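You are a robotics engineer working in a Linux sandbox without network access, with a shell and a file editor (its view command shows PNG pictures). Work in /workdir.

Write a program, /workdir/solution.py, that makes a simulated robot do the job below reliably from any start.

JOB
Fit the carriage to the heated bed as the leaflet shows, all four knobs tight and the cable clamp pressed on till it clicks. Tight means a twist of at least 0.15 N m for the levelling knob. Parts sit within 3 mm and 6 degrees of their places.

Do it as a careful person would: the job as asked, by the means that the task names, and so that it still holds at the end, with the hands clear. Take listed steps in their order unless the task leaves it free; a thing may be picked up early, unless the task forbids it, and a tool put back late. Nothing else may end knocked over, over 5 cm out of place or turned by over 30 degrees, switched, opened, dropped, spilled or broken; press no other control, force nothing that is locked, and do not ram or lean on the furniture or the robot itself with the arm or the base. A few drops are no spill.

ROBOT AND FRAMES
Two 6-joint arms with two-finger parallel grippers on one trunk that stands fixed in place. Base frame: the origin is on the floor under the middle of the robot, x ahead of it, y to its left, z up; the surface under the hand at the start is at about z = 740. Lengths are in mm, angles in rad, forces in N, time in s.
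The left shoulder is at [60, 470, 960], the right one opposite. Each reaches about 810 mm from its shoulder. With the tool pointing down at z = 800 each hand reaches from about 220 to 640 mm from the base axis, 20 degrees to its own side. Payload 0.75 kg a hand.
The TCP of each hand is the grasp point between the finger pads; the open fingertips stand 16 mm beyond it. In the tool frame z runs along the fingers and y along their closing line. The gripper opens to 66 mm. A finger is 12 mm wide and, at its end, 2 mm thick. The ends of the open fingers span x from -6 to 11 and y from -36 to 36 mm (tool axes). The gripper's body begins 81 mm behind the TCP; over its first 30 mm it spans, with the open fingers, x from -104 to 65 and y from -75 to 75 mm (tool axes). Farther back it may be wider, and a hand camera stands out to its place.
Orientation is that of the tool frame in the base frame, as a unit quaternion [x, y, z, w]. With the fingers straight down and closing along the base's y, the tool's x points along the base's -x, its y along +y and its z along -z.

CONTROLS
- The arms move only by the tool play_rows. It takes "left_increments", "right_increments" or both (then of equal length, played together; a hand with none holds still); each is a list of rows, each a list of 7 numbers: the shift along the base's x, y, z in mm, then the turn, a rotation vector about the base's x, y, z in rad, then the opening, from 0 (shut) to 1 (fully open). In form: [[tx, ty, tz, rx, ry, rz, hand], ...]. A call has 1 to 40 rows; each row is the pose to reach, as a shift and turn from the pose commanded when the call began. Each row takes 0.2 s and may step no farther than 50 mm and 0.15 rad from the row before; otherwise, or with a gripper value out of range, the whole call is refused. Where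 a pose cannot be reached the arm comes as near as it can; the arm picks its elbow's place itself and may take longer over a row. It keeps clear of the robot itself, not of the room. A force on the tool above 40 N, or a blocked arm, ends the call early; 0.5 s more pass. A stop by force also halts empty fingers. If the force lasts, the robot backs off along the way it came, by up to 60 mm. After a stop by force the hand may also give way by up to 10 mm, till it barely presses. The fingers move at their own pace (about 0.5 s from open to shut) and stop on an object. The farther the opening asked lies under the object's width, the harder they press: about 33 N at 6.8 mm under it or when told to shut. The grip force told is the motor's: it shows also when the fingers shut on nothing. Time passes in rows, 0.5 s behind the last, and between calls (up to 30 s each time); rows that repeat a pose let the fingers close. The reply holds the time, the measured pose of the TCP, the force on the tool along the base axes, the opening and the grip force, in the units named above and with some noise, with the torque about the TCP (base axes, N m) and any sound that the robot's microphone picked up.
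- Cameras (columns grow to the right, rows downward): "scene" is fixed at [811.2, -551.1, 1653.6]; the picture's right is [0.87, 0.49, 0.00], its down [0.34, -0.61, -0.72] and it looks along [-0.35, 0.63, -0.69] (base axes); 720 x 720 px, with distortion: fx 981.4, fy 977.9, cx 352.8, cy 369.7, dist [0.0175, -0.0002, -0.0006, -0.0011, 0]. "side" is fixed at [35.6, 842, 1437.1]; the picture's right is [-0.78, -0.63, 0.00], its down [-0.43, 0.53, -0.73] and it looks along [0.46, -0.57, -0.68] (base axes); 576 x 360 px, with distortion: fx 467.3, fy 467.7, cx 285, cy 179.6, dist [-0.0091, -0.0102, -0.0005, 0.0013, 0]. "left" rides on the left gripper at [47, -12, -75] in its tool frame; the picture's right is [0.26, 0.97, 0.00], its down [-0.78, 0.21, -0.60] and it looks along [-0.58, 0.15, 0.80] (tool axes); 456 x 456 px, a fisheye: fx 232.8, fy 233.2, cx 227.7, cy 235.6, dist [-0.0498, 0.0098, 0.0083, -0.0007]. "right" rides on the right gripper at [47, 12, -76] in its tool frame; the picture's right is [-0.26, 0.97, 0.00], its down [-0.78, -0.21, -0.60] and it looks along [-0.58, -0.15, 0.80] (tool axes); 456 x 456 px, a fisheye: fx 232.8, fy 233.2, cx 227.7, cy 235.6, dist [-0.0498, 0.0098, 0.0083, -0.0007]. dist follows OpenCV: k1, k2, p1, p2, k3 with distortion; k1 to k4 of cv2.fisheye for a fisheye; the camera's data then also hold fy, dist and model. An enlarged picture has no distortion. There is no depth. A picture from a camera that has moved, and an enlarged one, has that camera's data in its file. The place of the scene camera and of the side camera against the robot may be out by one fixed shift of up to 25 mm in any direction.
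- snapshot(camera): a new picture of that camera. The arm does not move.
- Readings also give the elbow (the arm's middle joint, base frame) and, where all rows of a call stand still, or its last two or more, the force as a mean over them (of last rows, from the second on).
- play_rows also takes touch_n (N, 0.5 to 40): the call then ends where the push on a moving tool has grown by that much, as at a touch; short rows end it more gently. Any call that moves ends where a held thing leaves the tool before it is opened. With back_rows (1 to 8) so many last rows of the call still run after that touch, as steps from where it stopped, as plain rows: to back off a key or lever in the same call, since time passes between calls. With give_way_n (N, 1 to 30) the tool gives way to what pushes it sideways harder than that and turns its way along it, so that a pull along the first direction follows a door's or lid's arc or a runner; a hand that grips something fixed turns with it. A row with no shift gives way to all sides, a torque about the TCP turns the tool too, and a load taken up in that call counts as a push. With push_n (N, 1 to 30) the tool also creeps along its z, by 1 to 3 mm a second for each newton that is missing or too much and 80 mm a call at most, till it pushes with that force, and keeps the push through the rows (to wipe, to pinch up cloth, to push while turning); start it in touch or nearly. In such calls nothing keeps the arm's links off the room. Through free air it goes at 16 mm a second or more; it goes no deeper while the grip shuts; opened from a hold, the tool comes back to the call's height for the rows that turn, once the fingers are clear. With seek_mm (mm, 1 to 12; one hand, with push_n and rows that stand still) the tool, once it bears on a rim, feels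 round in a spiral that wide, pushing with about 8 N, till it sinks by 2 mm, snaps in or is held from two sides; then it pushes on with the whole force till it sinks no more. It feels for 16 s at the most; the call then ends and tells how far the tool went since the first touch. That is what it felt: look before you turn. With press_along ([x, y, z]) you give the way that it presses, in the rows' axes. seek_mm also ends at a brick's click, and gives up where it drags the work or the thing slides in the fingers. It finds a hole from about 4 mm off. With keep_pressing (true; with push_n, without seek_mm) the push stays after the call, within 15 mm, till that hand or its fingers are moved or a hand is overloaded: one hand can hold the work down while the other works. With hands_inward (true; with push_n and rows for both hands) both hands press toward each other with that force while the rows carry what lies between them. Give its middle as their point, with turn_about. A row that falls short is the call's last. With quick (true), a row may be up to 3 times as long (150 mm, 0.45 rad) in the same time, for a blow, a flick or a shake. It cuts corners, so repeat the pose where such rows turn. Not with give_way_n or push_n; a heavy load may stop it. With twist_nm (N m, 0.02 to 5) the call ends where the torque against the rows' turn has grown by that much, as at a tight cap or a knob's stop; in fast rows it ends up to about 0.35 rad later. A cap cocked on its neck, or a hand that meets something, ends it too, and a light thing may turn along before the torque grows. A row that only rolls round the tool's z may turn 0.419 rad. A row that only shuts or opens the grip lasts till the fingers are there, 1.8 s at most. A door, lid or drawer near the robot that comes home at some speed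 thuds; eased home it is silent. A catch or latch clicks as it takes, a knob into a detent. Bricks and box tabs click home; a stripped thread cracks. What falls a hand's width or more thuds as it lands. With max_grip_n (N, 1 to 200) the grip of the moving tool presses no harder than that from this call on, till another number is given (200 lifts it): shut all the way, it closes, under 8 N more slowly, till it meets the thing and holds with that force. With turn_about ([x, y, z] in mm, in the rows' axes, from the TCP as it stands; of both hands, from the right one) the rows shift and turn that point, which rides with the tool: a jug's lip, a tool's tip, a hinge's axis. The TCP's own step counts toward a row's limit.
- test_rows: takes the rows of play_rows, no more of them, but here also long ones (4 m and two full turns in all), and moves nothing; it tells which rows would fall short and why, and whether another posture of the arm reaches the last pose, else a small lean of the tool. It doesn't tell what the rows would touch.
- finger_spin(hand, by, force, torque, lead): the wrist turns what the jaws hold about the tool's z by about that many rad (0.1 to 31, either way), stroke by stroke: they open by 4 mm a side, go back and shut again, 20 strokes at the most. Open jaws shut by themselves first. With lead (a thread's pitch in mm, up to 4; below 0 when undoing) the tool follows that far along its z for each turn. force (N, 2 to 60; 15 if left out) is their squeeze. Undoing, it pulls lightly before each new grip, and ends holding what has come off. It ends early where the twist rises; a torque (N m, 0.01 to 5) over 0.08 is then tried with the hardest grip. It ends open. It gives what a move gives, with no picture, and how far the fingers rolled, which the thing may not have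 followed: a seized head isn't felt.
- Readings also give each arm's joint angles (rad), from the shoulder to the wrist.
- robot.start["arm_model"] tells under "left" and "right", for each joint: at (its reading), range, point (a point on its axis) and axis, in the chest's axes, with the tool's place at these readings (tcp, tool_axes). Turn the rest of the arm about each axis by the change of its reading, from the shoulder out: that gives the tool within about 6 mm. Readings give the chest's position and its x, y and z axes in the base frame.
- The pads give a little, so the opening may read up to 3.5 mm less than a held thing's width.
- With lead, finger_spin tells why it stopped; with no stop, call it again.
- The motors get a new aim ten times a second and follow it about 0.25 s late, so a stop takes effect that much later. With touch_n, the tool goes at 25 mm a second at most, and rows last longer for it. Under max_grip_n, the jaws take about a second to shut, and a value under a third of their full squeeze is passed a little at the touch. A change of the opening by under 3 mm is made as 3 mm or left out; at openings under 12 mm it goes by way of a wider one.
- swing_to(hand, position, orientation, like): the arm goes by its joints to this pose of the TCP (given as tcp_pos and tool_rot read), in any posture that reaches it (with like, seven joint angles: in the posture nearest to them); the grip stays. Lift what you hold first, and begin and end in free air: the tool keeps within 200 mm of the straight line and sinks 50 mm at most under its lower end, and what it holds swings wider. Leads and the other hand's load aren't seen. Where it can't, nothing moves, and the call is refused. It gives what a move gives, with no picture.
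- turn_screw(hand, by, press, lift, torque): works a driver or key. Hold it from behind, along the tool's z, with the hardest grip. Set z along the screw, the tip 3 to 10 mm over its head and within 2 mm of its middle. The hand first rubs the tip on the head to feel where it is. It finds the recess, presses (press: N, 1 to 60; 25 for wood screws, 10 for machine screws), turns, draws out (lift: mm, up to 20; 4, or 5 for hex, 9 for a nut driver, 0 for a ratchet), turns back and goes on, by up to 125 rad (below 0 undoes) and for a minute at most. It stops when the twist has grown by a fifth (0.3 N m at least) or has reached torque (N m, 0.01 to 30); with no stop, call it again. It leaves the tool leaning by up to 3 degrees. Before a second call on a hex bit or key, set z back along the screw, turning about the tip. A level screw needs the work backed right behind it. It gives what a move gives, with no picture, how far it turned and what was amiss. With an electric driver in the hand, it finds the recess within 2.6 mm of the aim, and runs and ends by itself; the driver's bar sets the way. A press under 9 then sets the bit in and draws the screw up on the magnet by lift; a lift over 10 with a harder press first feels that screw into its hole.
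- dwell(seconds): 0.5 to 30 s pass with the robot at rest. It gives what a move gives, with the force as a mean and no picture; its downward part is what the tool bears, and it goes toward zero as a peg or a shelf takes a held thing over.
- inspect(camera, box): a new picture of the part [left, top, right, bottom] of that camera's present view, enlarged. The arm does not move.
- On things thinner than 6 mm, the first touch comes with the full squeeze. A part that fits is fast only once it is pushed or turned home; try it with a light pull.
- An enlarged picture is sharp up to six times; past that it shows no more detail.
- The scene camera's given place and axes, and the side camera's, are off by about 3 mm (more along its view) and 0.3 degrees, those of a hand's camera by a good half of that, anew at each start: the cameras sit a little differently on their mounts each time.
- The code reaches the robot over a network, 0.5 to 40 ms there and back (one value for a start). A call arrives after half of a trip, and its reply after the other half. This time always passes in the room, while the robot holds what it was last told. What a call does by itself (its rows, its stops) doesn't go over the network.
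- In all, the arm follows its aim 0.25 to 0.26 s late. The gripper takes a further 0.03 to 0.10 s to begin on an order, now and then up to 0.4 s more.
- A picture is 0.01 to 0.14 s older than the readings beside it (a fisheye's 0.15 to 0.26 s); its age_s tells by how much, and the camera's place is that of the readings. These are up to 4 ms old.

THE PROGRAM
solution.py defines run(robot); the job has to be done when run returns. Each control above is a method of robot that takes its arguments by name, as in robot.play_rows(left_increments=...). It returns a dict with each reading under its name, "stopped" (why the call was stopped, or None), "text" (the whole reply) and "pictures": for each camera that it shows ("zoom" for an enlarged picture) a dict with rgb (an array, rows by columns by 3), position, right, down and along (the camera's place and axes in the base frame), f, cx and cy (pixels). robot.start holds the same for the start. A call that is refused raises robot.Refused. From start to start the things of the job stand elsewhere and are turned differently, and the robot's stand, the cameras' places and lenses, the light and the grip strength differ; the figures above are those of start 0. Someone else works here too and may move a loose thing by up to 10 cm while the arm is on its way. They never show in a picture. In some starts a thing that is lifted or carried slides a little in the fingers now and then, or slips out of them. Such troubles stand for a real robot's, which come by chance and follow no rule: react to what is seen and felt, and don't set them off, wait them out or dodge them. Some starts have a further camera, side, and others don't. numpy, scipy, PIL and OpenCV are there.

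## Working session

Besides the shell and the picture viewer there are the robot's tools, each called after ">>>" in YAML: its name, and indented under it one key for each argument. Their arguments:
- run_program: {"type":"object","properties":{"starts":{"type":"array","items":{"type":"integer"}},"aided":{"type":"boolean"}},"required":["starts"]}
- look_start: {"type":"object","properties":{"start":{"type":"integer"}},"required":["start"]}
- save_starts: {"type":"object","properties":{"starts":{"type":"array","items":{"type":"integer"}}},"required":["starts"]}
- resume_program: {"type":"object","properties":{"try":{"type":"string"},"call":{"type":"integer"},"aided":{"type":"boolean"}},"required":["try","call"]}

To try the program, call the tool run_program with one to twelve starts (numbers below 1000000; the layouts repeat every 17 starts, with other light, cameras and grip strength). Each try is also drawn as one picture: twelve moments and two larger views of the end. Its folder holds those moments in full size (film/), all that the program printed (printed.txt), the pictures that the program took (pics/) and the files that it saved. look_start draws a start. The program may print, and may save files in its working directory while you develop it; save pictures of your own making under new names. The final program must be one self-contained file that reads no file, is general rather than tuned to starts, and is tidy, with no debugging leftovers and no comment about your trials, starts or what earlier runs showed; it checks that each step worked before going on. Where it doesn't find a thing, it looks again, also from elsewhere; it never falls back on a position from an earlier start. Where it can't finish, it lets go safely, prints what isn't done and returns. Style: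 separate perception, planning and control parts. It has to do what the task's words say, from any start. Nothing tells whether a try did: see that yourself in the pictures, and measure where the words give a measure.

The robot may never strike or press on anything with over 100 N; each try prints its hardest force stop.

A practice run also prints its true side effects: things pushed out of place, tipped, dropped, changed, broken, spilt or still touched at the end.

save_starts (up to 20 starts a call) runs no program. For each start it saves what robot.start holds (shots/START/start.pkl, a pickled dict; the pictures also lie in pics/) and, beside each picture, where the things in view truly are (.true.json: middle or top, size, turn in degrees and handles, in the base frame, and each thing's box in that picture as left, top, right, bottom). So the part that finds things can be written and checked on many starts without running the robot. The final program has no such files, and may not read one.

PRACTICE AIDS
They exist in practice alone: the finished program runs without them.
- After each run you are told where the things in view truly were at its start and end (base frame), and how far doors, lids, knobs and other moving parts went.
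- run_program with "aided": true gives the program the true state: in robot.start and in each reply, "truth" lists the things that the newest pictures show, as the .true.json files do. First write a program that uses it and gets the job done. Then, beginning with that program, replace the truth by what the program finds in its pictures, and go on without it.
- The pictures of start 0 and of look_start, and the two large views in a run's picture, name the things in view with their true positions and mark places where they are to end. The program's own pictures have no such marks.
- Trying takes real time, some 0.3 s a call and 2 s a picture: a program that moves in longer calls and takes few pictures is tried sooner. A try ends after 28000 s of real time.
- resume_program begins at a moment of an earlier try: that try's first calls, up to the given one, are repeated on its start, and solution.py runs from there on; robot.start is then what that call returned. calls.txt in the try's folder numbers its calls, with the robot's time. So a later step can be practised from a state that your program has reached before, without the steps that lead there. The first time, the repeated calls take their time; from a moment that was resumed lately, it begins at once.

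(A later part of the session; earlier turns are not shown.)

```bash
cd /workdir && ls && cat build.sh && wc -l src/*.py && cat src/10_geometry.py src/20_vision.py
```

```text
build.sh
dev
m.py
pics
runs
shots
solution.py
src
start0
v
#!/bin/sh
# build.sh            -> final solution;  build.sh a.py b.py -> with dev files appended
cd /workdir && cat src/*.py "$@" > solution.py && python3 -m py_compile solution.py && rm -rf __pycache__ && wc -l solution.py
  175 src/10_geometry.py
  324 src/20_vision.py
   84 src/25_parts.py
  168 src/30_finding.py
  130 src/40_kinematics.py
  149 src/50_planning.py
  233 src/60_arm.py
  411 src/70_job.py
 1674 total
"""Fit the carriage to the heated bed, in the leaflet's order.

The left hand builds: cable clamp, four spacers, carriage, four knobs. What it
cannot take from straight above is first brought nearer, by either hand. Every
part is set down by sight: the hand's camera measures the bed and the held part
in the same picture. Lengths are in mm, angles in rad, poses are 4 x 4 matrices.
"""
import copy
from collections import namedtuple

import cv2
import numpy as np
from scipy.optimize import least_squares
from scipy.spatial import ConvexHull
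from scipy.spatial.transform import Rotation

# =============================================================================
# Geometry
# =============================================================================

TABLE = 740.0
UP = np.array([0.0, 0.0, 1.0])
TOOL_DOWN = np.diag([-1.0, 1.0, -1.0])
FINGERTIP = 16.0
FULL_OPENING = 66.0

# The parts' own frames have their origin in the middle of the underside. On the
# bed, y points at the cable; the carriage goes on with its axes along the bed's.
BED_HALF, BED_TOP = 90.0, 3.0
STUD_TIP, STUD_RADIUS = 36.0, 2.5
STUDS = [np.array([72.0 * x, 72.0 * y, 0.0]) for x, y in ((1, 1), (-1, -1), (-1, 1), (1, -1))]
PIN_TIP = 11.0
CLAMP_SITE = np.array([0.0, 78.0, BED_TOP])
CLAMP_SIZE = np.array([36.0, 16.0, 14.0])
SPACER_RADIUS, SPACER_HEIGHT = 8.0, 18.0
KNOB_RADIUS, KNOB_HUB, KNOB_HEIGHT = 18.5, 5.0, 14.0
PLATE = 4.0
HANDLE_SIZE = np.array([10.0, 26.0, 24.0])
BEARINGS = [(-31.0, 22.0), (-31.0, -22.0), (31.0, 0.0)]
BEARING_SIZE = np.array([20.0, 32.0, 25.0])
CARRIAGE_SEAT = BED_TOP + SPACER_HEIGHT
KNOB_SEAT = CARRIAGE_SEAT + PLATE


def rotation(vector):
    return cv2.Rodrigues(np.asarray(vector, float))[0]


def rotation_vector(matrix):
    return Rotation.from_matrix(matrix).as_rotvec()


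def about_z(angle):
    return rotation(angle * UP)


def pose(position=(0, 0, 0), axes=np.eye(3)):
    result = np.eye(4)
    result[:3, :3], result[:3, 3] = axes, position
    return result


def inverse(frame):
    return pose(-frame[:3, :3].T @ frame[:3, 3], frame[:3, :3].T)


def apply(frame, points):
    return np.asarray(points, float) @ frame[:3, :3].T + frame[:3, 3]


def shifted(frame, shift):
    return pose(frame[:3, 3] + shift, frame[:3, :3])


def difference(to, start):
    """Shift and rotation vector, in the parent's axes, from one pose to another."""
    return np.r_[to[:3, 3] - start[:3, 3], rotation_vector(to[:3, :3] @ start[:3, :3].T)]


def moved(frame, step):
    return pose(frame[:3, 3] + step[:3], rotation(step[3:]) @ frame[:3, :3])


def yaw_of(frame):
    return np.arctan2(frame[1, 0], frame[0, 0])


def lean_of(frame):
    return np.arccos(np.clip(frame[2, 2], -1, 1))


def standing(xy, yaw=0.0):
    return pose([xy[0], xy[1], TABLE], about_z(yaw))


def levelled(frame):
    return standing(frame[:2, 3], yaw_of(frame))


def hand(position, yaw=0.0, tilt=0.0):
    """A tool pose. At yaw 0 the camera is on the robot's side, and tilt swings the fingers away from it."""
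    return pose(position, about_z(yaw) @ rotation([0, -tilt, 0]) @ TOOL_DOWN)


def wrapped(angle, period=2 * np.pi):
    return (angle + period / 2) % period - period / 2


def length(vector):
    return np.linalg.norm(vector, axis=-1)


def box(low, high):
    return np.array([[x, y, z] for x in (low[0], high[0]) for y in (low[1], high[1]) for z in (low[2], high[2])], float)


def block(size, low=0.0, xy=(0, 0)):
    return box([*(xy - size[:2] / 2), low], [*(xy + size[:2] / 2), size[2]])


def drum(radius, low, high):
    angles = np.arange(12) * np.pi / 6
    return np.array([[radius * np.cos(angle), radius * np.sin(angle), z] for angle in angles for z in (low, high)])


def hull(points):
    """A convex body, as the planes (unit normal, offset) that bound it."""
    return np.unique(ConvexHull(points).equations.round(5), axis=0)


def carried(frame, bodies):
    back = inverse(frame)
    return [body @ back for body in bodies]


def gap(points, bodies):
    """How far, at least, all points stay from all bodies."""
    return min(((points @ body[:, :3].T + body[:, 3]).max(1).min() for body in bodies), default=np.inf)


def unhidden(points, eye, bodies, margin=1.0):
    """Which points are seen from `eye` past the bodies, grown by `margin`."""
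    free = np.ones(len(points), bool)
    for body in bodies:
        here = body[:, :3] @ eye + body[:, 3] - margin
        rise = (points - eye) @ body[:, :3].T + 1e-9
        crossing = -here / rise
        free &= np.where(rise < 0, crossing, 0).max(1) >= np.where(rise > 0, np.minimum(crossing, 1), 1).min(1)
    return free


def finger_outlines(opening, levels):
    """Each finger's cross-sections at these levels of the tool frame, with a small margin."""
    def size(tip, middle, root):
        return np.interp(levels, [-70, -30, FINGERTIP], [root, middle, tip])

    fronts, backs, insides, outsides = size(-7, -8, -10), size(12, 25, 26), size(0, 0, 0), size(4, 29, 36)
    return [np.vstack([np.c_[x, side * (opening / 2 + y), levels]
                       for x in (fronts, (fronts + backs) / 2, backs) for y in (insides, outsides)])
            for side in (1, -1)]


def finger_bodies(opening):
    return [hull(outline) for outline in finger_outlines(opening, np.array([FINGERTIP, -30, -70]))]


# The underside of the gripper's body and the corners of its camera, in the tool frame.
PALM = np.array([[x, y, -81] for x in np.linspace(-104, 65, 12) for y in np.linspace(-75, 75, 11)]
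                + [[x, y, z] for x, z in ((66, -60), (78, -80)) for y in np.linspace(-40, 40, 9)], float)


def hand_points(opening):
    return np.vstack(finger_outlines(opening, np.arange(FINGERTIP, -70, -3.0)) + [PALM])


# =============================================================================
# Perception: pictures
# =============================================================================

def camera_pose(picture):
    axes = np.array([picture["right"], picture["down"], picture["along"]], float).T
    return pose(picture["position"], Rotation.from_matrix(axes).as_matrix())


class View:
    """A picture, its lens, the camera's pose, and the bodies (camera frame) that block its sight."""

    def __init__(self, picture, where, blockers=()):
        self.pose = where
        self.rgb = cv2.GaussianBlur(np.asarray(picture["rgb"], np.float32), (0, 0), 0.6)
        self.size = np.array(self.rgb.shape[1::-1])
        self.focal = np.array([picture["f"], picture.get("fy", picture["f"])], float)
        self.centre = np.array([picture["cx"], picture["cy"]], float) - 0.5
        self.fisheye = picture.get("model") == "fisheye"
        self.dist = np.array(picture.get("dist", np.zeros(5)), float)
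        self.blockers = list(blockers)

    def past(self, bodies):
        """The same view, knowing that these bodies block it too."""
        view = copy.copy(self)
        view.blockers = self.blockers + carried(inverse(self.pose), bodies)
        return view

    def _fisheye_gain(self, angle):
        return np.polyval(np.r_[self.dist[3::-1], 1.0], angle ** 2)

    def pixels(self, points):
        """Pixels of points given in the camera frame."""
        across, depth = points[..., :2], points[..., 2:]
        if self.fisheye:
            radius = length(across)[..., None] + 1e-9
            angle = np.arctan2(radius, depth)
            flat = across / radius * angle * self._fisheye_gain(angle)
        else:
            flat = across / np.maximum(depth, 1e-3)
            square = (flat ** 2).sum(-1, keepdims=True)
            skew = self.dist[3:1:-1]
            flat = flat * (1 + square * (self.dist[0] + square * self.dist[1])
                           + 2 * (flat @ skew)[..., None]) + square * skew
        return flat * self.focal + self.centre

    def project(self, points):
        return self.pixels(apply(inverse(self.pose), points))

    def rays(self, pixels):
        """Unit directions of pixels, in the camera frame."""
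        flat = (np.asarray(pixels, float) - self.centre) / self.focal
        if self.fisheye:
            angle = radius = length(flat)[..., None] + 1e-9
            for _ in range(6):
                angle = radius / self._fisheye_gain(angle)
            return np.concatenate([flat / radius * np.sin(angle), np.cos(angle)], -1)
        rays = np.concatenate([flat, np.ones_like(flat[..., :1])], -1)
        for _ in range(3):
            rays[..., :2] -= (self.pixels(rays) - pixels) / self.focal
        return rays / length(rays)[..., None]

    def on_level(self, pixels, z):
        rays = self.rays(pixels) @ self.pose[:3, :3].T
        return self.pose[:3, 3] + rays * (z - self.pose[2, 3]) / np.minimum(rays[..., 2:], -1e-3)

    def shows(self, points):
        """Which points of the camera frame lie in the picture and are not blocked."""
        pixels = self.pixels(points)
        inside = (points[:, 2] > 5) & (pixels > 3).all(1) & (pixels < self.size - 4).all(1)
        inside &= points[:, 2] > 0.5 * length(points)
        return inside & unhidden(points, np.zeros(3), self.blockers)

    def sees(self, points):
        return self.shows(apply(inverse(self.pose), np.atleast_2d(points)))

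    def colours(self, pixels):
        pixels = np.asarray(pixels, np.float32)
        return cv2.remap(self.rgb, pixels[..., 0], pixels[..., 1], cv2.INTER_LINEAR, borderMode=cv2.BORDER_REPLICATE)

    def from_above(self, middle, half, cell):
        """The level through `middle` as a map (columns along x, rows along y), and what of it is in sight."""
        axis = np.arange(-half, half + cell / 2, cell)
        x, y = np.meshgrid(axis, axis)
        points = np.dstack([x, y, np.zeros_like(x)]) + middle
        return self.colours(self.project(points)), self.sees(points.reshape(-1, 3)).reshape(x.shape)


# =============================================================================
# Perception: the parts' edges, and poses fitted to them
# =============================================================================

# An edge's look: the mix of red, green and blue that rises across it, by how
# much at least, how sharply it is placed (mm), and how far (mm) it can be
# sought before the next one like it would be met.
Look = namedtuple("Look", "red green blue contrast blur reach", defaults=(99.0,))
BED_RIM = Look(-0.7, 0, 1, 10, 0.12)
LABEL = Look(0.5, 0.5, 0, 25, 0.08)
TRACE = Look(0.33, 0.33, 0.33, 2.5, 0.1, 2.0)
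WARM = Look(0.7, 0, -0.7, 14, 0.08)
LIT_TOP = Look(0.5, 0.5, 0, 6, 0.1)
BORE = Look(0.5, 0.5, 0, 10, 0.1, 2.5)
BLUE = Look(-0.5, -0.5, 1, 7, 0.15)
BLUE_TOP = Look(0, 0.5, 0.5, 6, 0.3)
METAL = Look(1, 0, -0.2, 12, 0.1)

POINT, TANGENT, SIDE, MIX = slice(0, 3), slice(3, 6), slice(6, 9), slice(9, 12)
CONTRAST, BLUR, REACH = 12, 13, 14


def line(start, end, side, look, step=2.0):
    """Samples of a straight edge; the look's mix is higher towards `side`."""
    start, end = np.array(start, float), np.array(end, float)
    span = length(end - start)
    count = max(1, int(span / step))
    points = start + (end - start) * (np.arange(count)[:, None] + 0.5) / count
    return np.hstack([points, np.tile(np.r_[(end - start) / span, side, look], (count, 1))])


def arc(middle, radius, outward, look, count, towards=0.0, half=np.pi):
    """Samples of a level arc, `count` to the full circle; `radius` may be a function of the angle."""
    def at(angles):
        size = radius(angles) if callable(radius) else np.full(len(angles), radius)
        return np.c_[size * np.cos(angles), size * np.sin(angles), 0 * angles] + middle

    count = max(1, round(count * half / np.pi))
    angles = towards + half * ((np.arange(count) + 0.5) * 2 / count - 1)
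    tangents = at(angles + 1e-3) - at(angles - 1e-3)
    tangents /= length(tangents)[:, None]
    return np.hstack([at(angles), tangents, outward * np.cross(tangents, UP), np.tile(look, (count, 1))])


def drum_edges(eye, radius, low, high, count):
    """A warm-coloured upright drum, as seen from `eye`."""
    bearing = np.arctan2(eye[1], eye[0])
    size = radius(np.linspace(0, 1, 30)).max() if callable(radius) else radius
    front = np.arccos(min(1.0, size / max(length(eye[:2]), 1e-6)))
    edges = [arc(high * UP, radius, -1, WARM, count, bearing + np.pi, np.pi - front)]
    if front > 0.3:
        edges.append(arc(high * UP, radius, -1, LIT_TOP, count, bearing, front))
        edges.append(arc(low * UP, radius, -1, WARM, count, bearing, front))
        for angle in () if callable(radius) else (bearing - front, bearing + front):
            out = about_z(angle)[:, 0]
            edges.append(line(size * out + low * UP, size * out + high * UP, -out, WARM, 1.5))
    return edges


def spacer_edges(eye):
    bore = arc(SPACER_HEIGHT * UP, 2.8, 1, BORE, 16)
    return np.vstack(drum_edges(eye, SPACER_RADIUS, 0, SPACER_HEIGHT, 48) + [bore])


def squeezed(model, ratio):
    """The same model, narrowed along its y."""
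    scale = np.array([1, ratio, 1])
    return lambda eye: model(eye / scale) * np.r_[np.tile(scale, 3), np.ones(len(Look._fields))]


def knob_rim(angles):
    return KNOB_RADIUS + 0.6 * np.cos(12 * angles)


def knob_edges(eye):
    bore = arc(KNOB_HEIGHT * UP, 2.8, 1, BORE, 20)
    return np.vstack(drum_edges(eye, knob_rim, KNOB_HUB, KNOB_HEIGHT, 144) + [bore])


def block_edges(eye, size, low, outline, top_look, inset):
    """An upright block whose upper edges are rounded so that they seem `inset` further in."""
    edges = []
    for axis in (0, 1):
        for sign in (1, -1):
            out, along = sign * np.eye(3)[axis], np.eye(3)[1 - axis]
            face, half = out * size[axis] / 2, along * (size[1 - axis] / 2 - 1.5)
            shown = eye @ out > size[axis] / 2
            top = face + size[2] * UP - inset * (out + UP)
            edges.append(line(top - half, top + half, -out, top_look if shown else outline, 1.2))
            if not shown:
                continue
            if low is not None:
                edges.append(line(face - half + low * UP, face + half + low * UP, UP, outline, 1.2))
            for end in (along, -along):
                if eye @ end < size[1 - axis] / 2:
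                    corner = face + end * size[1 - axis] / 2
                    edges.append(line(corner + (size[2] - 13) * UP, corner + (size[2] - 2) * UP, -end, outline, 1.2))
    return np.vstack(edges)


def clamp_edges(eye):
    edges = block_edges(eye, CLAMP_SIZE, 0.0, BLUE, BLUE_TOP, 0.18)
    tunnel = (np.abs(edges[:, 0]) < 7) & (edges[:, 2] < 0.5)
    return edges[~tunnel]


CARRIAGE_BLOCKS = [block(HANDLE_SIZE, PLATE)] + [block(BEARING_SIZE, PLATE, xy) for xy in BEARINGS]
CARRIAGE_TOWERS = [hull(points) for points in CARRIAGE_BLOCKS]


def carriage_edges(eye):
    edges = []
    for quarter in range(4):
        turn = about_z(quarter * np.pi / 2)
        along, across = turn @ [0.7071, 0.7071, 0], turn @ [-0.7071, 0.7071, 0]
        hole = turn @ STUDS[0] + PLATE * UP
        edges.append(line(turn @ [44, -27, PLATE], turn @ [44, 27, PLATE], -turn[:, 0], METAL))
        edges += [line(hole + 11 * side - 48 * along, hole + 11 * side, -side, METAL) for side in (across, -across)]
        edges.append(arc(hole, 11.0, -1, METAL, 32, (quarter + 0.5) * np.pi / 2, np.pi / 2))
        edges.append(arc(hole, 3.0, 1, METAL._replace(reach=3.0), 12))
    edges = np.vstack(edges)
    return edges[unhidden(edges[:, POINT], eye, CARRIAGE_TOWERS)]


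def printed_edges():
    """The label and the heater track on the bed."""
    edges = []
    for sign in (1, -1):
        x, y = 36.2 * sign, 9.1 * sign - 72.7
        edges.append(line([x, -80, BED_TOP], [x, -65.4, BED_TOP], [-sign, 0, 0], LABEL, 1.5))
        edges.append(line([-34, y, BED_TOP], [34, y, BED_TOP], [0, -sign, 0], LABEL))
    for row in range(22):
        bend = (-1) ** row
        y = 57.39 - 5.513 * row - 0.08 * bend
        edges += [line([-72, y + 1.41 * sign, BED_TOP], [72, y + 1.41 * sign, BED_TOP], [0, -sign, 0], TRACE, 9)
                  for sign in (1, -1)]
        if row < 21:
            edges.append(line([79.1 * bend, y, BED_TOP], [79.1 * bend, y - 5.5, BED_TOP], [-bend, 0, 0], TRACE, 2.5))
            edges.append(line([76.3 * bend, y - 1.5, BED_TOP], [76.3 * bend, y - 4, BED_TOP], [bend, 0, 0], TRACE))
    return np.vstack(edges)


PRINTED_EDGES = printed_edges()


def bed_edges(eye):
    """A side that faces the eye may mirror the table, so its edge shows anywhere between top and foot."""
    edges = [PRINTED_EDGES]
    for quarter in range(4):
        turn = about_z(quarter * np.pi / 2)
        slant = max(0.0, eye @ turn[:, 0] - BED_HALF) / eye[2]
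        z = BED_TOP / 2 if slant else BED_TOP
        look = BED_RIM._replace(blur=BED_RIM.blur + 0.8 * slant)
        edges.append(line(turn @ [BED_HALF, -87, z], turn @ [BED_HALF, 87, z], turn[:, 0], look, 2.5))
    return np.vstack(edges)


Match = namedtuple("Match", "view points pixels normals sigmas scales found firm")
Fit = namedtuple("Fit", "pose share count spread")


def match_edges(view, edges, placed, reach):
    """Seek each edge sample across its own direction, up to `reach` mm from where `placed` puts it."""
    edges = edges[view.shows(apply(placed, edges[:, POINT])) & (edges[:, REACH] >= reach)]
    if not len(edges):
        return None
    points = apply(placed, edges[:, POINT])
    pixels = view.pixels(points)
    tangents = view.pixels(points + 0.1 * edges[:, TANGENT] @ placed[:3, :3].T) - pixels
    tangents /= length(tangents)[:, None] + 1e-12
    normals = tangents[:, ::-1] * [-1, 1]
    scales = 10 * ((view.pixels(points + 0.1 * edges[:, SIDE] @ placed[:3, :3].T) - pixels) * normals).sum(1)
    normals, scales = normals * np.sign(scales)[:, None], np.abs(scales)

    limits = np.clip(reach * scales, 1.5, 60)[:, None]
    steps = int(np.ceil(2 * limits.max())) + 4
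    offsets = 0.5 * np.arange(-steps, steps + 1)
    scan = pixels[:, None] + offsets[:, None] * normals[:, None]
    colours = sum(view.colours(scan + aside * tangents[:, None]) for aside in (-1.2, 0, 1.2)) / 3
    profile = (colours * edges[:, None, MIX]).sum(-1)
    rise = profile[:, 4:] - profile[:, :-4]
    before, here, after, offsets = rise[:, :-2], rise[:, 1:-1], rise[:, 2:], offsets[3:-3]
    peaks = (here > before) & (here >= after) & (np.abs(offsets) <= limits) & (here > edges[:, CONTRAST, None])
    best = np.where(peaks, here * (1 - 0.5 * np.abs(offsets) / limits), 0).argmax(1)
    pick = np.arange(len(best)), best
    fine = 0.25 * (before[pick] - after[pick]) / np.minimum(before[pick] - 2 * here[pick] + after[pick], -1e-6)
    pixels = pixels + (offsets[best] + np.clip(fine, -0.5, 0.5))[:, None] * normals
    keep = scales * np.minimum(edges[:, REACH], 10) > 1.8
    sigmas = np.hypot(0.15, edges[:, BLUR] * scales)
    return Match(view, edges[keep, POINT], pixels[keep], normals[keep], sigmas[keep], scales[keep],
                 peaks[pick][keep], edges[keep, REACH] > TRACE.reach)


def edge_errors(match, placed):
    """Errors of matched edges, and their slopes by shift and turn of the part, in units of their sigma."""
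    arms = match.points @ placed[:3, :3].T
    points = arms + placed[:3, 3]
    pixels = match.view.pixels(points)
    slopes = np.stack([((match.view.pixels(points + 0.01 * axis) - pixels) * match.normals).sum(1) * 100
                       for axis in np.eye(3)], 1)
    errors = ((match.pixels - pixels) * match.normals).sum(1)
    return errors / match.sigmas, np.c_[slopes, np.cross(arms, slopes)] / match.sigmas[:, None]


def fit_pose(views, model, guess, reaches, shift=5.0, lean=0.01, spin=0.1, start=None):
    """Fit an edge model to views from one camera pose.

    `shift`, `lean` and `spin` say how far the part may be from `guess`. The fit
    tells the share of the unmistakable edges that agree, the number of all that
    agree, and the covariance of the pose (camera axes).
    """
    camera = views[0].pose
    expected = inverse(camera) @ guess
    placed = expected if start is None else inverse(camera) @ start
    prior = np.zeros((6, 6))
    prior[:3, :3] = np.eye(3) / shift ** 2
    prior[3:, 3:] = expected[:3, :3] @ np.diag(np.array([lean, lean, spin]) ** -2.0) @ expected[:3, :3].T
    for reach in reaches:
        edges = model(inverse(placed)[:3, 3])
        matches = [m for m in (match_edges(view, edges, placed, reach) for view in views) if m is not None]
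        if sum(m.found.sum() for m in matches) < 8:
            return Fit(guess, 0.0, 0.0, np.linalg.inv(prior))
        found = np.concatenate([m.found for m in matches])
        widths = reach * np.concatenate([m.scales / m.sigmas for m in matches])
        for step in range(1, 6):
            errors, slopes = map(np.concatenate, zip(*(edge_errors(m, placed) for m in matches)))
            weights = found / (1 + (errors / np.maximum(2.5, widths * 0.6 ** step)) ** 2) ** 2
            # Neighbouring samples err alike, so each counts for a quarter.
            information = slopes.T @ (slopes * weights[:, None]) / 4 + prior
            pull = slopes.T @ (weights * errors) / 4 + prior @ difference(expected, placed)
            placed = moved(placed, np.linalg.solve(information, pull))
    firm = np.concatenate([m.firm for m in matches])
    agree = found & (np.abs(errors) < 3.5)
    return Fit(camera @ placed, (agree & firm).sum() / max(firm.sum(), 12), agree.sum(), np.linalg.inv(information))
```

```bash
cd /workdir && cat src/25_parts.py src/30_finding.py
```

```text
# =============================================================================
# The parts, the steps, and what is known about the table
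# =============================================================================

class Kind:
    """A sort of part.

    `solids` bound it. `turns` are the yaws that leave it the same, `grips` the
    hand's yaws on it with the width there, `tips` the height of the fingertips
    above its underside, and `squeeze` the most it is gripped with (N).
    """

    def __init__(self, name, edges, solids, turns, grips, tips=4.0, squeeze=200):
        self.name, self.edges, self.turns, self.grips, self.tips, self.squeeze = name, edges, turns, grips, tips, squeeze
        self.points = np.vstack(solids)
        self.bodies = [hull(solid) for solid in solids]
        self.height = self.points[:, 2].max()
        self.radius = length(self.points[:, :2]).max()


ALL_ROUND = np.arange(24) * np.pi / 12
CARRIAGE_ARMS = [box([-113, -11, 0], [113, 11, PLATE]) @ about_z(angle) for angle in (np.pi / 4, -np.pi / 4)]

CLAMP = Kind("cable clamp", clamp_edges, [block(CLAMP_SIZE)], (0, np.pi),
             [(quarter * np.pi / 2, CLAMP_SIZE[1 - quarter % 2]) for quarter in range(4)])
SPACER = Kind("spacer", spacer_edges, [drum(SPACER_RADIUS, 0, SPACER_HEIGHT)], ALL_ROUND,
              [(yaw, 2 * SPACER_RADIUS) for yaw in ALL_ROUND], squeeze=14)
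CARRIAGE = Kind("carriage", carriage_edges, [box([-44, -44, 0], [44, 44, PLATE])] + CARRIAGE_ARMS + CARRIAGE_BLOCKS,
                (0,), [(yaw, HANDLE_SIZE[0]) for yaw in (np.pi / 2, -np.pi / 2)], tips=10.0)
KNOB = Kind("knob", knob_edges, [drum(KNOB_RADIUS + 0.6, KNOB_HUB, KNOB_HEIGHT), drum(6, 0, KNOB_HUB)], ALL_ROUND,
            [(yaw, 2 * KNOB_RADIUS) for yaw in ALL_ROUND])
SMALL_KINDS = (CLAMP, SPACER, KNOB)

BED_BODIES = [hull(box([-BED_HALF, -BED_HALF, 0], [BED_HALF, BED_HALF, BED_TOP]))]
BED_FITTINGS = [hull(box([-15, 52, 0], [15, 117, PIN_TIP + 1]))] + [hull(drum(3, 0, STUD_TIP) + stud) for stud in STUDS]

# A part's place on the bed, and the height of the pins or studs that it goes over.
Step = namedtuple("Step", "kind seat tip")
STEPS = ([Step(CLAMP, tuple(CLAMP_SITE), PIN_TIP)]
         + [Step(SPACER, tuple(stud + BED_TOP * UP), STUD_TIP) for stud in STUDS]
         + [Step(CARRIAGE, (0, 0, CARRIAGE_SEAT), STUD_TIP)]
         + [Step(KNOB, tuple(stud + KNOB_SEAT * UP), STUD_TIP) for stud in STUDS])


class Part:
    def __init__(self, kind, where):
        self.kind, self.pose = kind, where

    @property
    def place(self):
        return self.pose[:3, 3]

    @property
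    def points(self):
        return apply(self.pose, self.kind.points)

    @property
    def bodies(self):
        return carried(self.pose, self.kind.bodies)


class Bench:
    """The bed with the steps fitted to it, the loose parts, and the leaflet's body."""

    def __init__(self):
        self.bed = None
        self.fitted, self.loose, self.leaflet = [], [], []

    def seated(self, step):
        return Part(step.kind, self.bed @ pose(step.seat))

    def on_bed(self, but=None):
        fitted = [body for step in self.fitted if step is not but for body in self.seated(step).bodies]
        return carried(self.bed, BED_FITTINGS) + fitted

    def bodies(self, but=None):
        """Everything that a hand must keep clear of, except one part or step."""
        loose = [body for part in self.loose if part is not but for body in part.bodies]
        return carried(self.bed, BED_BODIES) + self.on_bed(but) + loose + self.leaflet

    def spares(self, kind):
        return [part for part in self.loose if part.kind is kind]


# =============================================================================
# Perception: finding things
# =============================================================================

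# The part of the table that belongs to this job; another kit lies to its right.
AREA_LOW, AREA_HIGH = np.array([230.0, -225.0]), np.array([800.0, 720.0])

Colours = namedtuple("Colours", "yellow red orange blue table white")
Blob = namedtuple("Blob", "middle yaw long wide whole")


def colour_masks(rgb):
    logs = np.log(cv2.GaussianBlur(rgb, (0, 0), 0.8) + 8)
    red, blue = logs[..., 0] - logs[..., 1], logs[..., 2] - logs[..., 1]
    lit, cool = rgb.max(-1) > 35, blue - red
    table = lit & (cool > 0.2) & (red < 0)
    usual = min(np.median(cool[table]), 0.55) if table.any() else 0.45
    bright = np.median(logs[..., 1][table]) if table.any() else 4.8
    warm = lit & (red > 0.3)
    return Colours(yellow=lit & (blue < -0.55) & (red < 0.3),
                   red=warm & (blue > -0.4 * red), orange=warm & (blue <= -0.4 * red),
                   blue=table & (cool > usual + 0.27), table=table,
                   white=(np.abs(cool) < 0.2) & (logs[..., 1] > bright + 0.25))


def blobs(view, mask, z):
    """The patches of a mask, laid onto level `z`, that lie in the job's area."""
    count, labels = cv2.connectedComponents(mask.astype(np.uint8))
    found = []
    for label in np.nonzero(np.bincount(labels.ravel(), minlength=count) >= 14)[0][1:]:
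        patch = labels == label
        outline = max(cv2.findContours(patch.astype(np.uint8), cv2.RETR_EXTERNAL, cv2.CHAIN_APPROX_NONE)[0], key=len)
        points = view.on_level(outline[:, 0].astype(float), z)
        middle, sides, angle = cv2.minAreaRect(points[:, :2].astype(np.float32))
        if (middle > AREA_LOW).all() and (middle < AREA_HIGH).all():
            yaw = np.radians(angle) + (sides[1] > sides[0]) * np.pi / 2
            whole = view.sees(points + 0.15 * (points - [*middle, z])).all()
            found.append((Blob(np.array(middle), yaw, max(sides), min(sides), whole), patch))
    return found


def best_fit(fits):
    return max(fits, key=lambda fit: fit.count * fit.share, default=None)


def fit_bed(views, guess, doubt, lean):
    """The bed near `guess`. Its track repeats, so it only counts once the outline and label fit."""
    reaches = [reach for reach in (12, 8, 5, 3.5) if reach < 2 * doubt] + [2.5, 2.5, 1.5, 0.8]
    return fit_pose(views, bed_edges, guess, reaches, shift=doubt, lean=lean, spin=0.02 * doubt)


def find_bed(view, lean):
    """The bed, by its yellow label; `lean` is how far the camera may be tipped."""
    fits = []
    for label, _ in blobs(view, colour_masks(view.rgb).yellow, TABLE + BED_TOP):
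        if 58 < label.long < 88 and 10 < label.wide < 28:
            for yaw in (label.yaw, label.yaw + np.pi):
                fit = fit_bed([view], standing(label.middle, yaw) @ pose([0, 72.7, 0]), 10, lean)
                fits.append(fit_bed([view], fit.pose, 5, lean))
    best = best_fit(fits)
    return best if best and best.share > 0.6 and best.count > 120 else None


def bearings_show(view, carriage):
    """How much darker the carriage is where its bearings should be than where none should."""
    spots = np.array([[-32, 23], [-32, -23], [-32, 30], [-32, -30], [32, 0]])
    here, there = (view.colours(view.project(apply(carriage, np.c_[sign * spots, np.full(5, 15.0)]))[None])
                   for sign in (1, -1))
    return there.mean() - here.mean()


def find_carriage(view, colours):
    """The carriage on the table, by its yellow handle."""
    fits = []
    for handle, _ in blobs(view, colours.yellow, TABLE + HANDLE_SIZE[2] - 3):
        if 18 < handle.long < 48 and handle.wide > 7 and view.sees(np.r_[handle.middle, TABLE + HANDLE_SIZE[2]])[0]:
            for turn in np.radians(np.arange(-45, 45, 10)):
                fits.append(fit_pose([view], carriage_edges, standing(handle.middle, handle.yaw + turn),
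                                     [9, 6, 4, 2, 1], shift=6, lean=0.01, spin=0.2))
    best = best_fit(fits)
    if not best or best.share < 0.5 or best.count < 100:
        return None
    choices = [best.pose @ pose(axes=about_z(quarter * np.pi / 2)) for quarter in range(4)]
    facing = max(choices, key=lambda choice: bearings_show(view, choice))
    return fit_pose([view], carriage_edges, facing, [2, 1], shift=3)


def good(fit, share=0.55, count=25):
    return fit is not None and fit.share >= share and fit.count >= count


def fit_standing(view, kind, guess, doubt):
    """A part that stands upright within `doubt` mm of `guess`, whichever way its lobes or sides are turned."""
    turns = {KNOB: np.arange(4) * np.pi / 24, CLAMP: (0, 0.3, -0.3)}.get(kind, (0,))
    reaches = [reach for reach in (8, 5) if reach < 1.5 * doubt] + [3, 2, 1, 0.6]
    return best_fit([fit_pose([view], kind.edges, guess @ pose(axes=about_z(turn)), reaches, doubt, 0.004, 0.15)
                     for turn in turns])


def fit_held(views, kind, guess):
    """A part in the fingers, where it may have slid or tipped. They squeeze a spacer a little."""
    model, spin = (squeezed(kind.edges, 0.96), 0.001) if kind is SPACER else (kind.edges, 0.1)
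    fit = fit_pose(views, model, guess, [5, 3, 2, 1, 0.6], 3, 0.03, spin)
    if good(fit, 0.7):
        return fit
    starts = [guess @ pose([0, 0, -drop], rotation(np.multiply(axis, tip)))
              for drop in (0, 5) for axis, tip in (([0, 1, 0], -0.25), ([0, 1, 0], 0.25), ([1, 0, 0], -0.25),
                                                   ([1, 0, 0], 0.25), ([0, 0, 1], 0.26))]
    return best_fit([fit] + [fit_pose(views, model, start, [5, 3, 2, 1, 0.6], 5, 0.15, spin) for start in starts])


def coloured(colours, kind):
    return {CLAMP: colours.blue, SPACER: colours.orange, KNOB: colours.red}[kind]


def sighted_parts(view, colours):
    """Rough poses of the small parts whose colour and size show in a view."""
    parts = []
    for kind in SMALL_KINDS:
        level = TABLE + 0.6 * kind.height
        for blob, _ in blobs(view, coloured(colours, kind), level):
            near = length(np.r_[blob.middle, level] - view.pose[:3, 3]) < 480
            sized = blob.wide > 9 and 1.2 * kind.radius < blob.long < 2 * kind.radius + 35
            if near and sized and view.sees(np.r_[blob.middle, level])[0]:
                parts.append(Part(kind, standing(blob.middle, blob.yaw)))
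    return parts


def shows_gone(view, colours, part):
    """Whether the view has a clear sight of a small part's place, and its colour is not there."""
    outline = view.project(part.points)
    if length(part.place - view.pose[:3, 3]) > 400 or not view.sees(part.points).all():
        return False
    inside = cv2.fillConvexPoly(np.zeros(view.size[::-1], np.uint8), cv2.convexHull(outline.astype(np.int32)), 1) > 0
    return coloured(colours, part.kind)[inside].mean() < 0.1


LEAFLET_SLOPE, LEAFLET_HEIGHT, LEAFLET_DEPTH, LEAFLET_WIDTH = 1.96, 265.0, 200.0, 420.0


def find_leaflet(views):
    """The leaflet's body, by its foot: the straight border between the table and the white card behind it."""
    points = []
    for view in views:
        rgb, seen = view.from_above([700, 200, TABLE], 400, 2.0)
        colours = colour_masks(rgb)
        table, white = colours.table & seen, colours.white & seen
        rows, columns = np.nonzero(table[:, :-7] & table[:, 2:-5] & white[:, 5:-2] & ~table[:, 7:] & ~white[:, 3:-4])
        points.append(np.c_[300 + 2.0 * (columns + 4), -200 + 2.0 * rows])
    points = np.vstack(points)
    points = points[(points[:, 0] > 540) & (points[:, 0] < AREA_HIGH[0])]
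    best = points[:0]
    for yaw in np.radians(np.arange(-30, 31)):
        depths = points @ about_z(yaw)[:2, 0]
        for depth in np.unique(np.round(depths / 2) * 2):
            near = np.abs(depths - depth) < 3.5
            best = points[near] if near.sum() > len(best) else best
    if len(best) < 40 or np.ptp(best[:, 1]) < 100:
        return []
    slope, offset = np.polyfit(best[:, 1], best[:, 0], 1)
    low, high = np.percentile(best[:, 1], [1, 99])
    middle = (low + high) / 2
    half = max(LEAFLET_WIDTH - (high - low) / 2, LEAFLET_WIDTH / 2 + 5)
    section = (0, 0), (LEAFLET_HEIGHT / LEAFLET_SLOPE, LEAFLET_HEIGHT), (LEAFLET_DEPTH, 0)
    wedge = hull([[x, y, z] for x, z in section for y in (-half, half)])
    return carried(standing([offset + slope * middle, middle], -np.arctan(slope)), [wedge])
```

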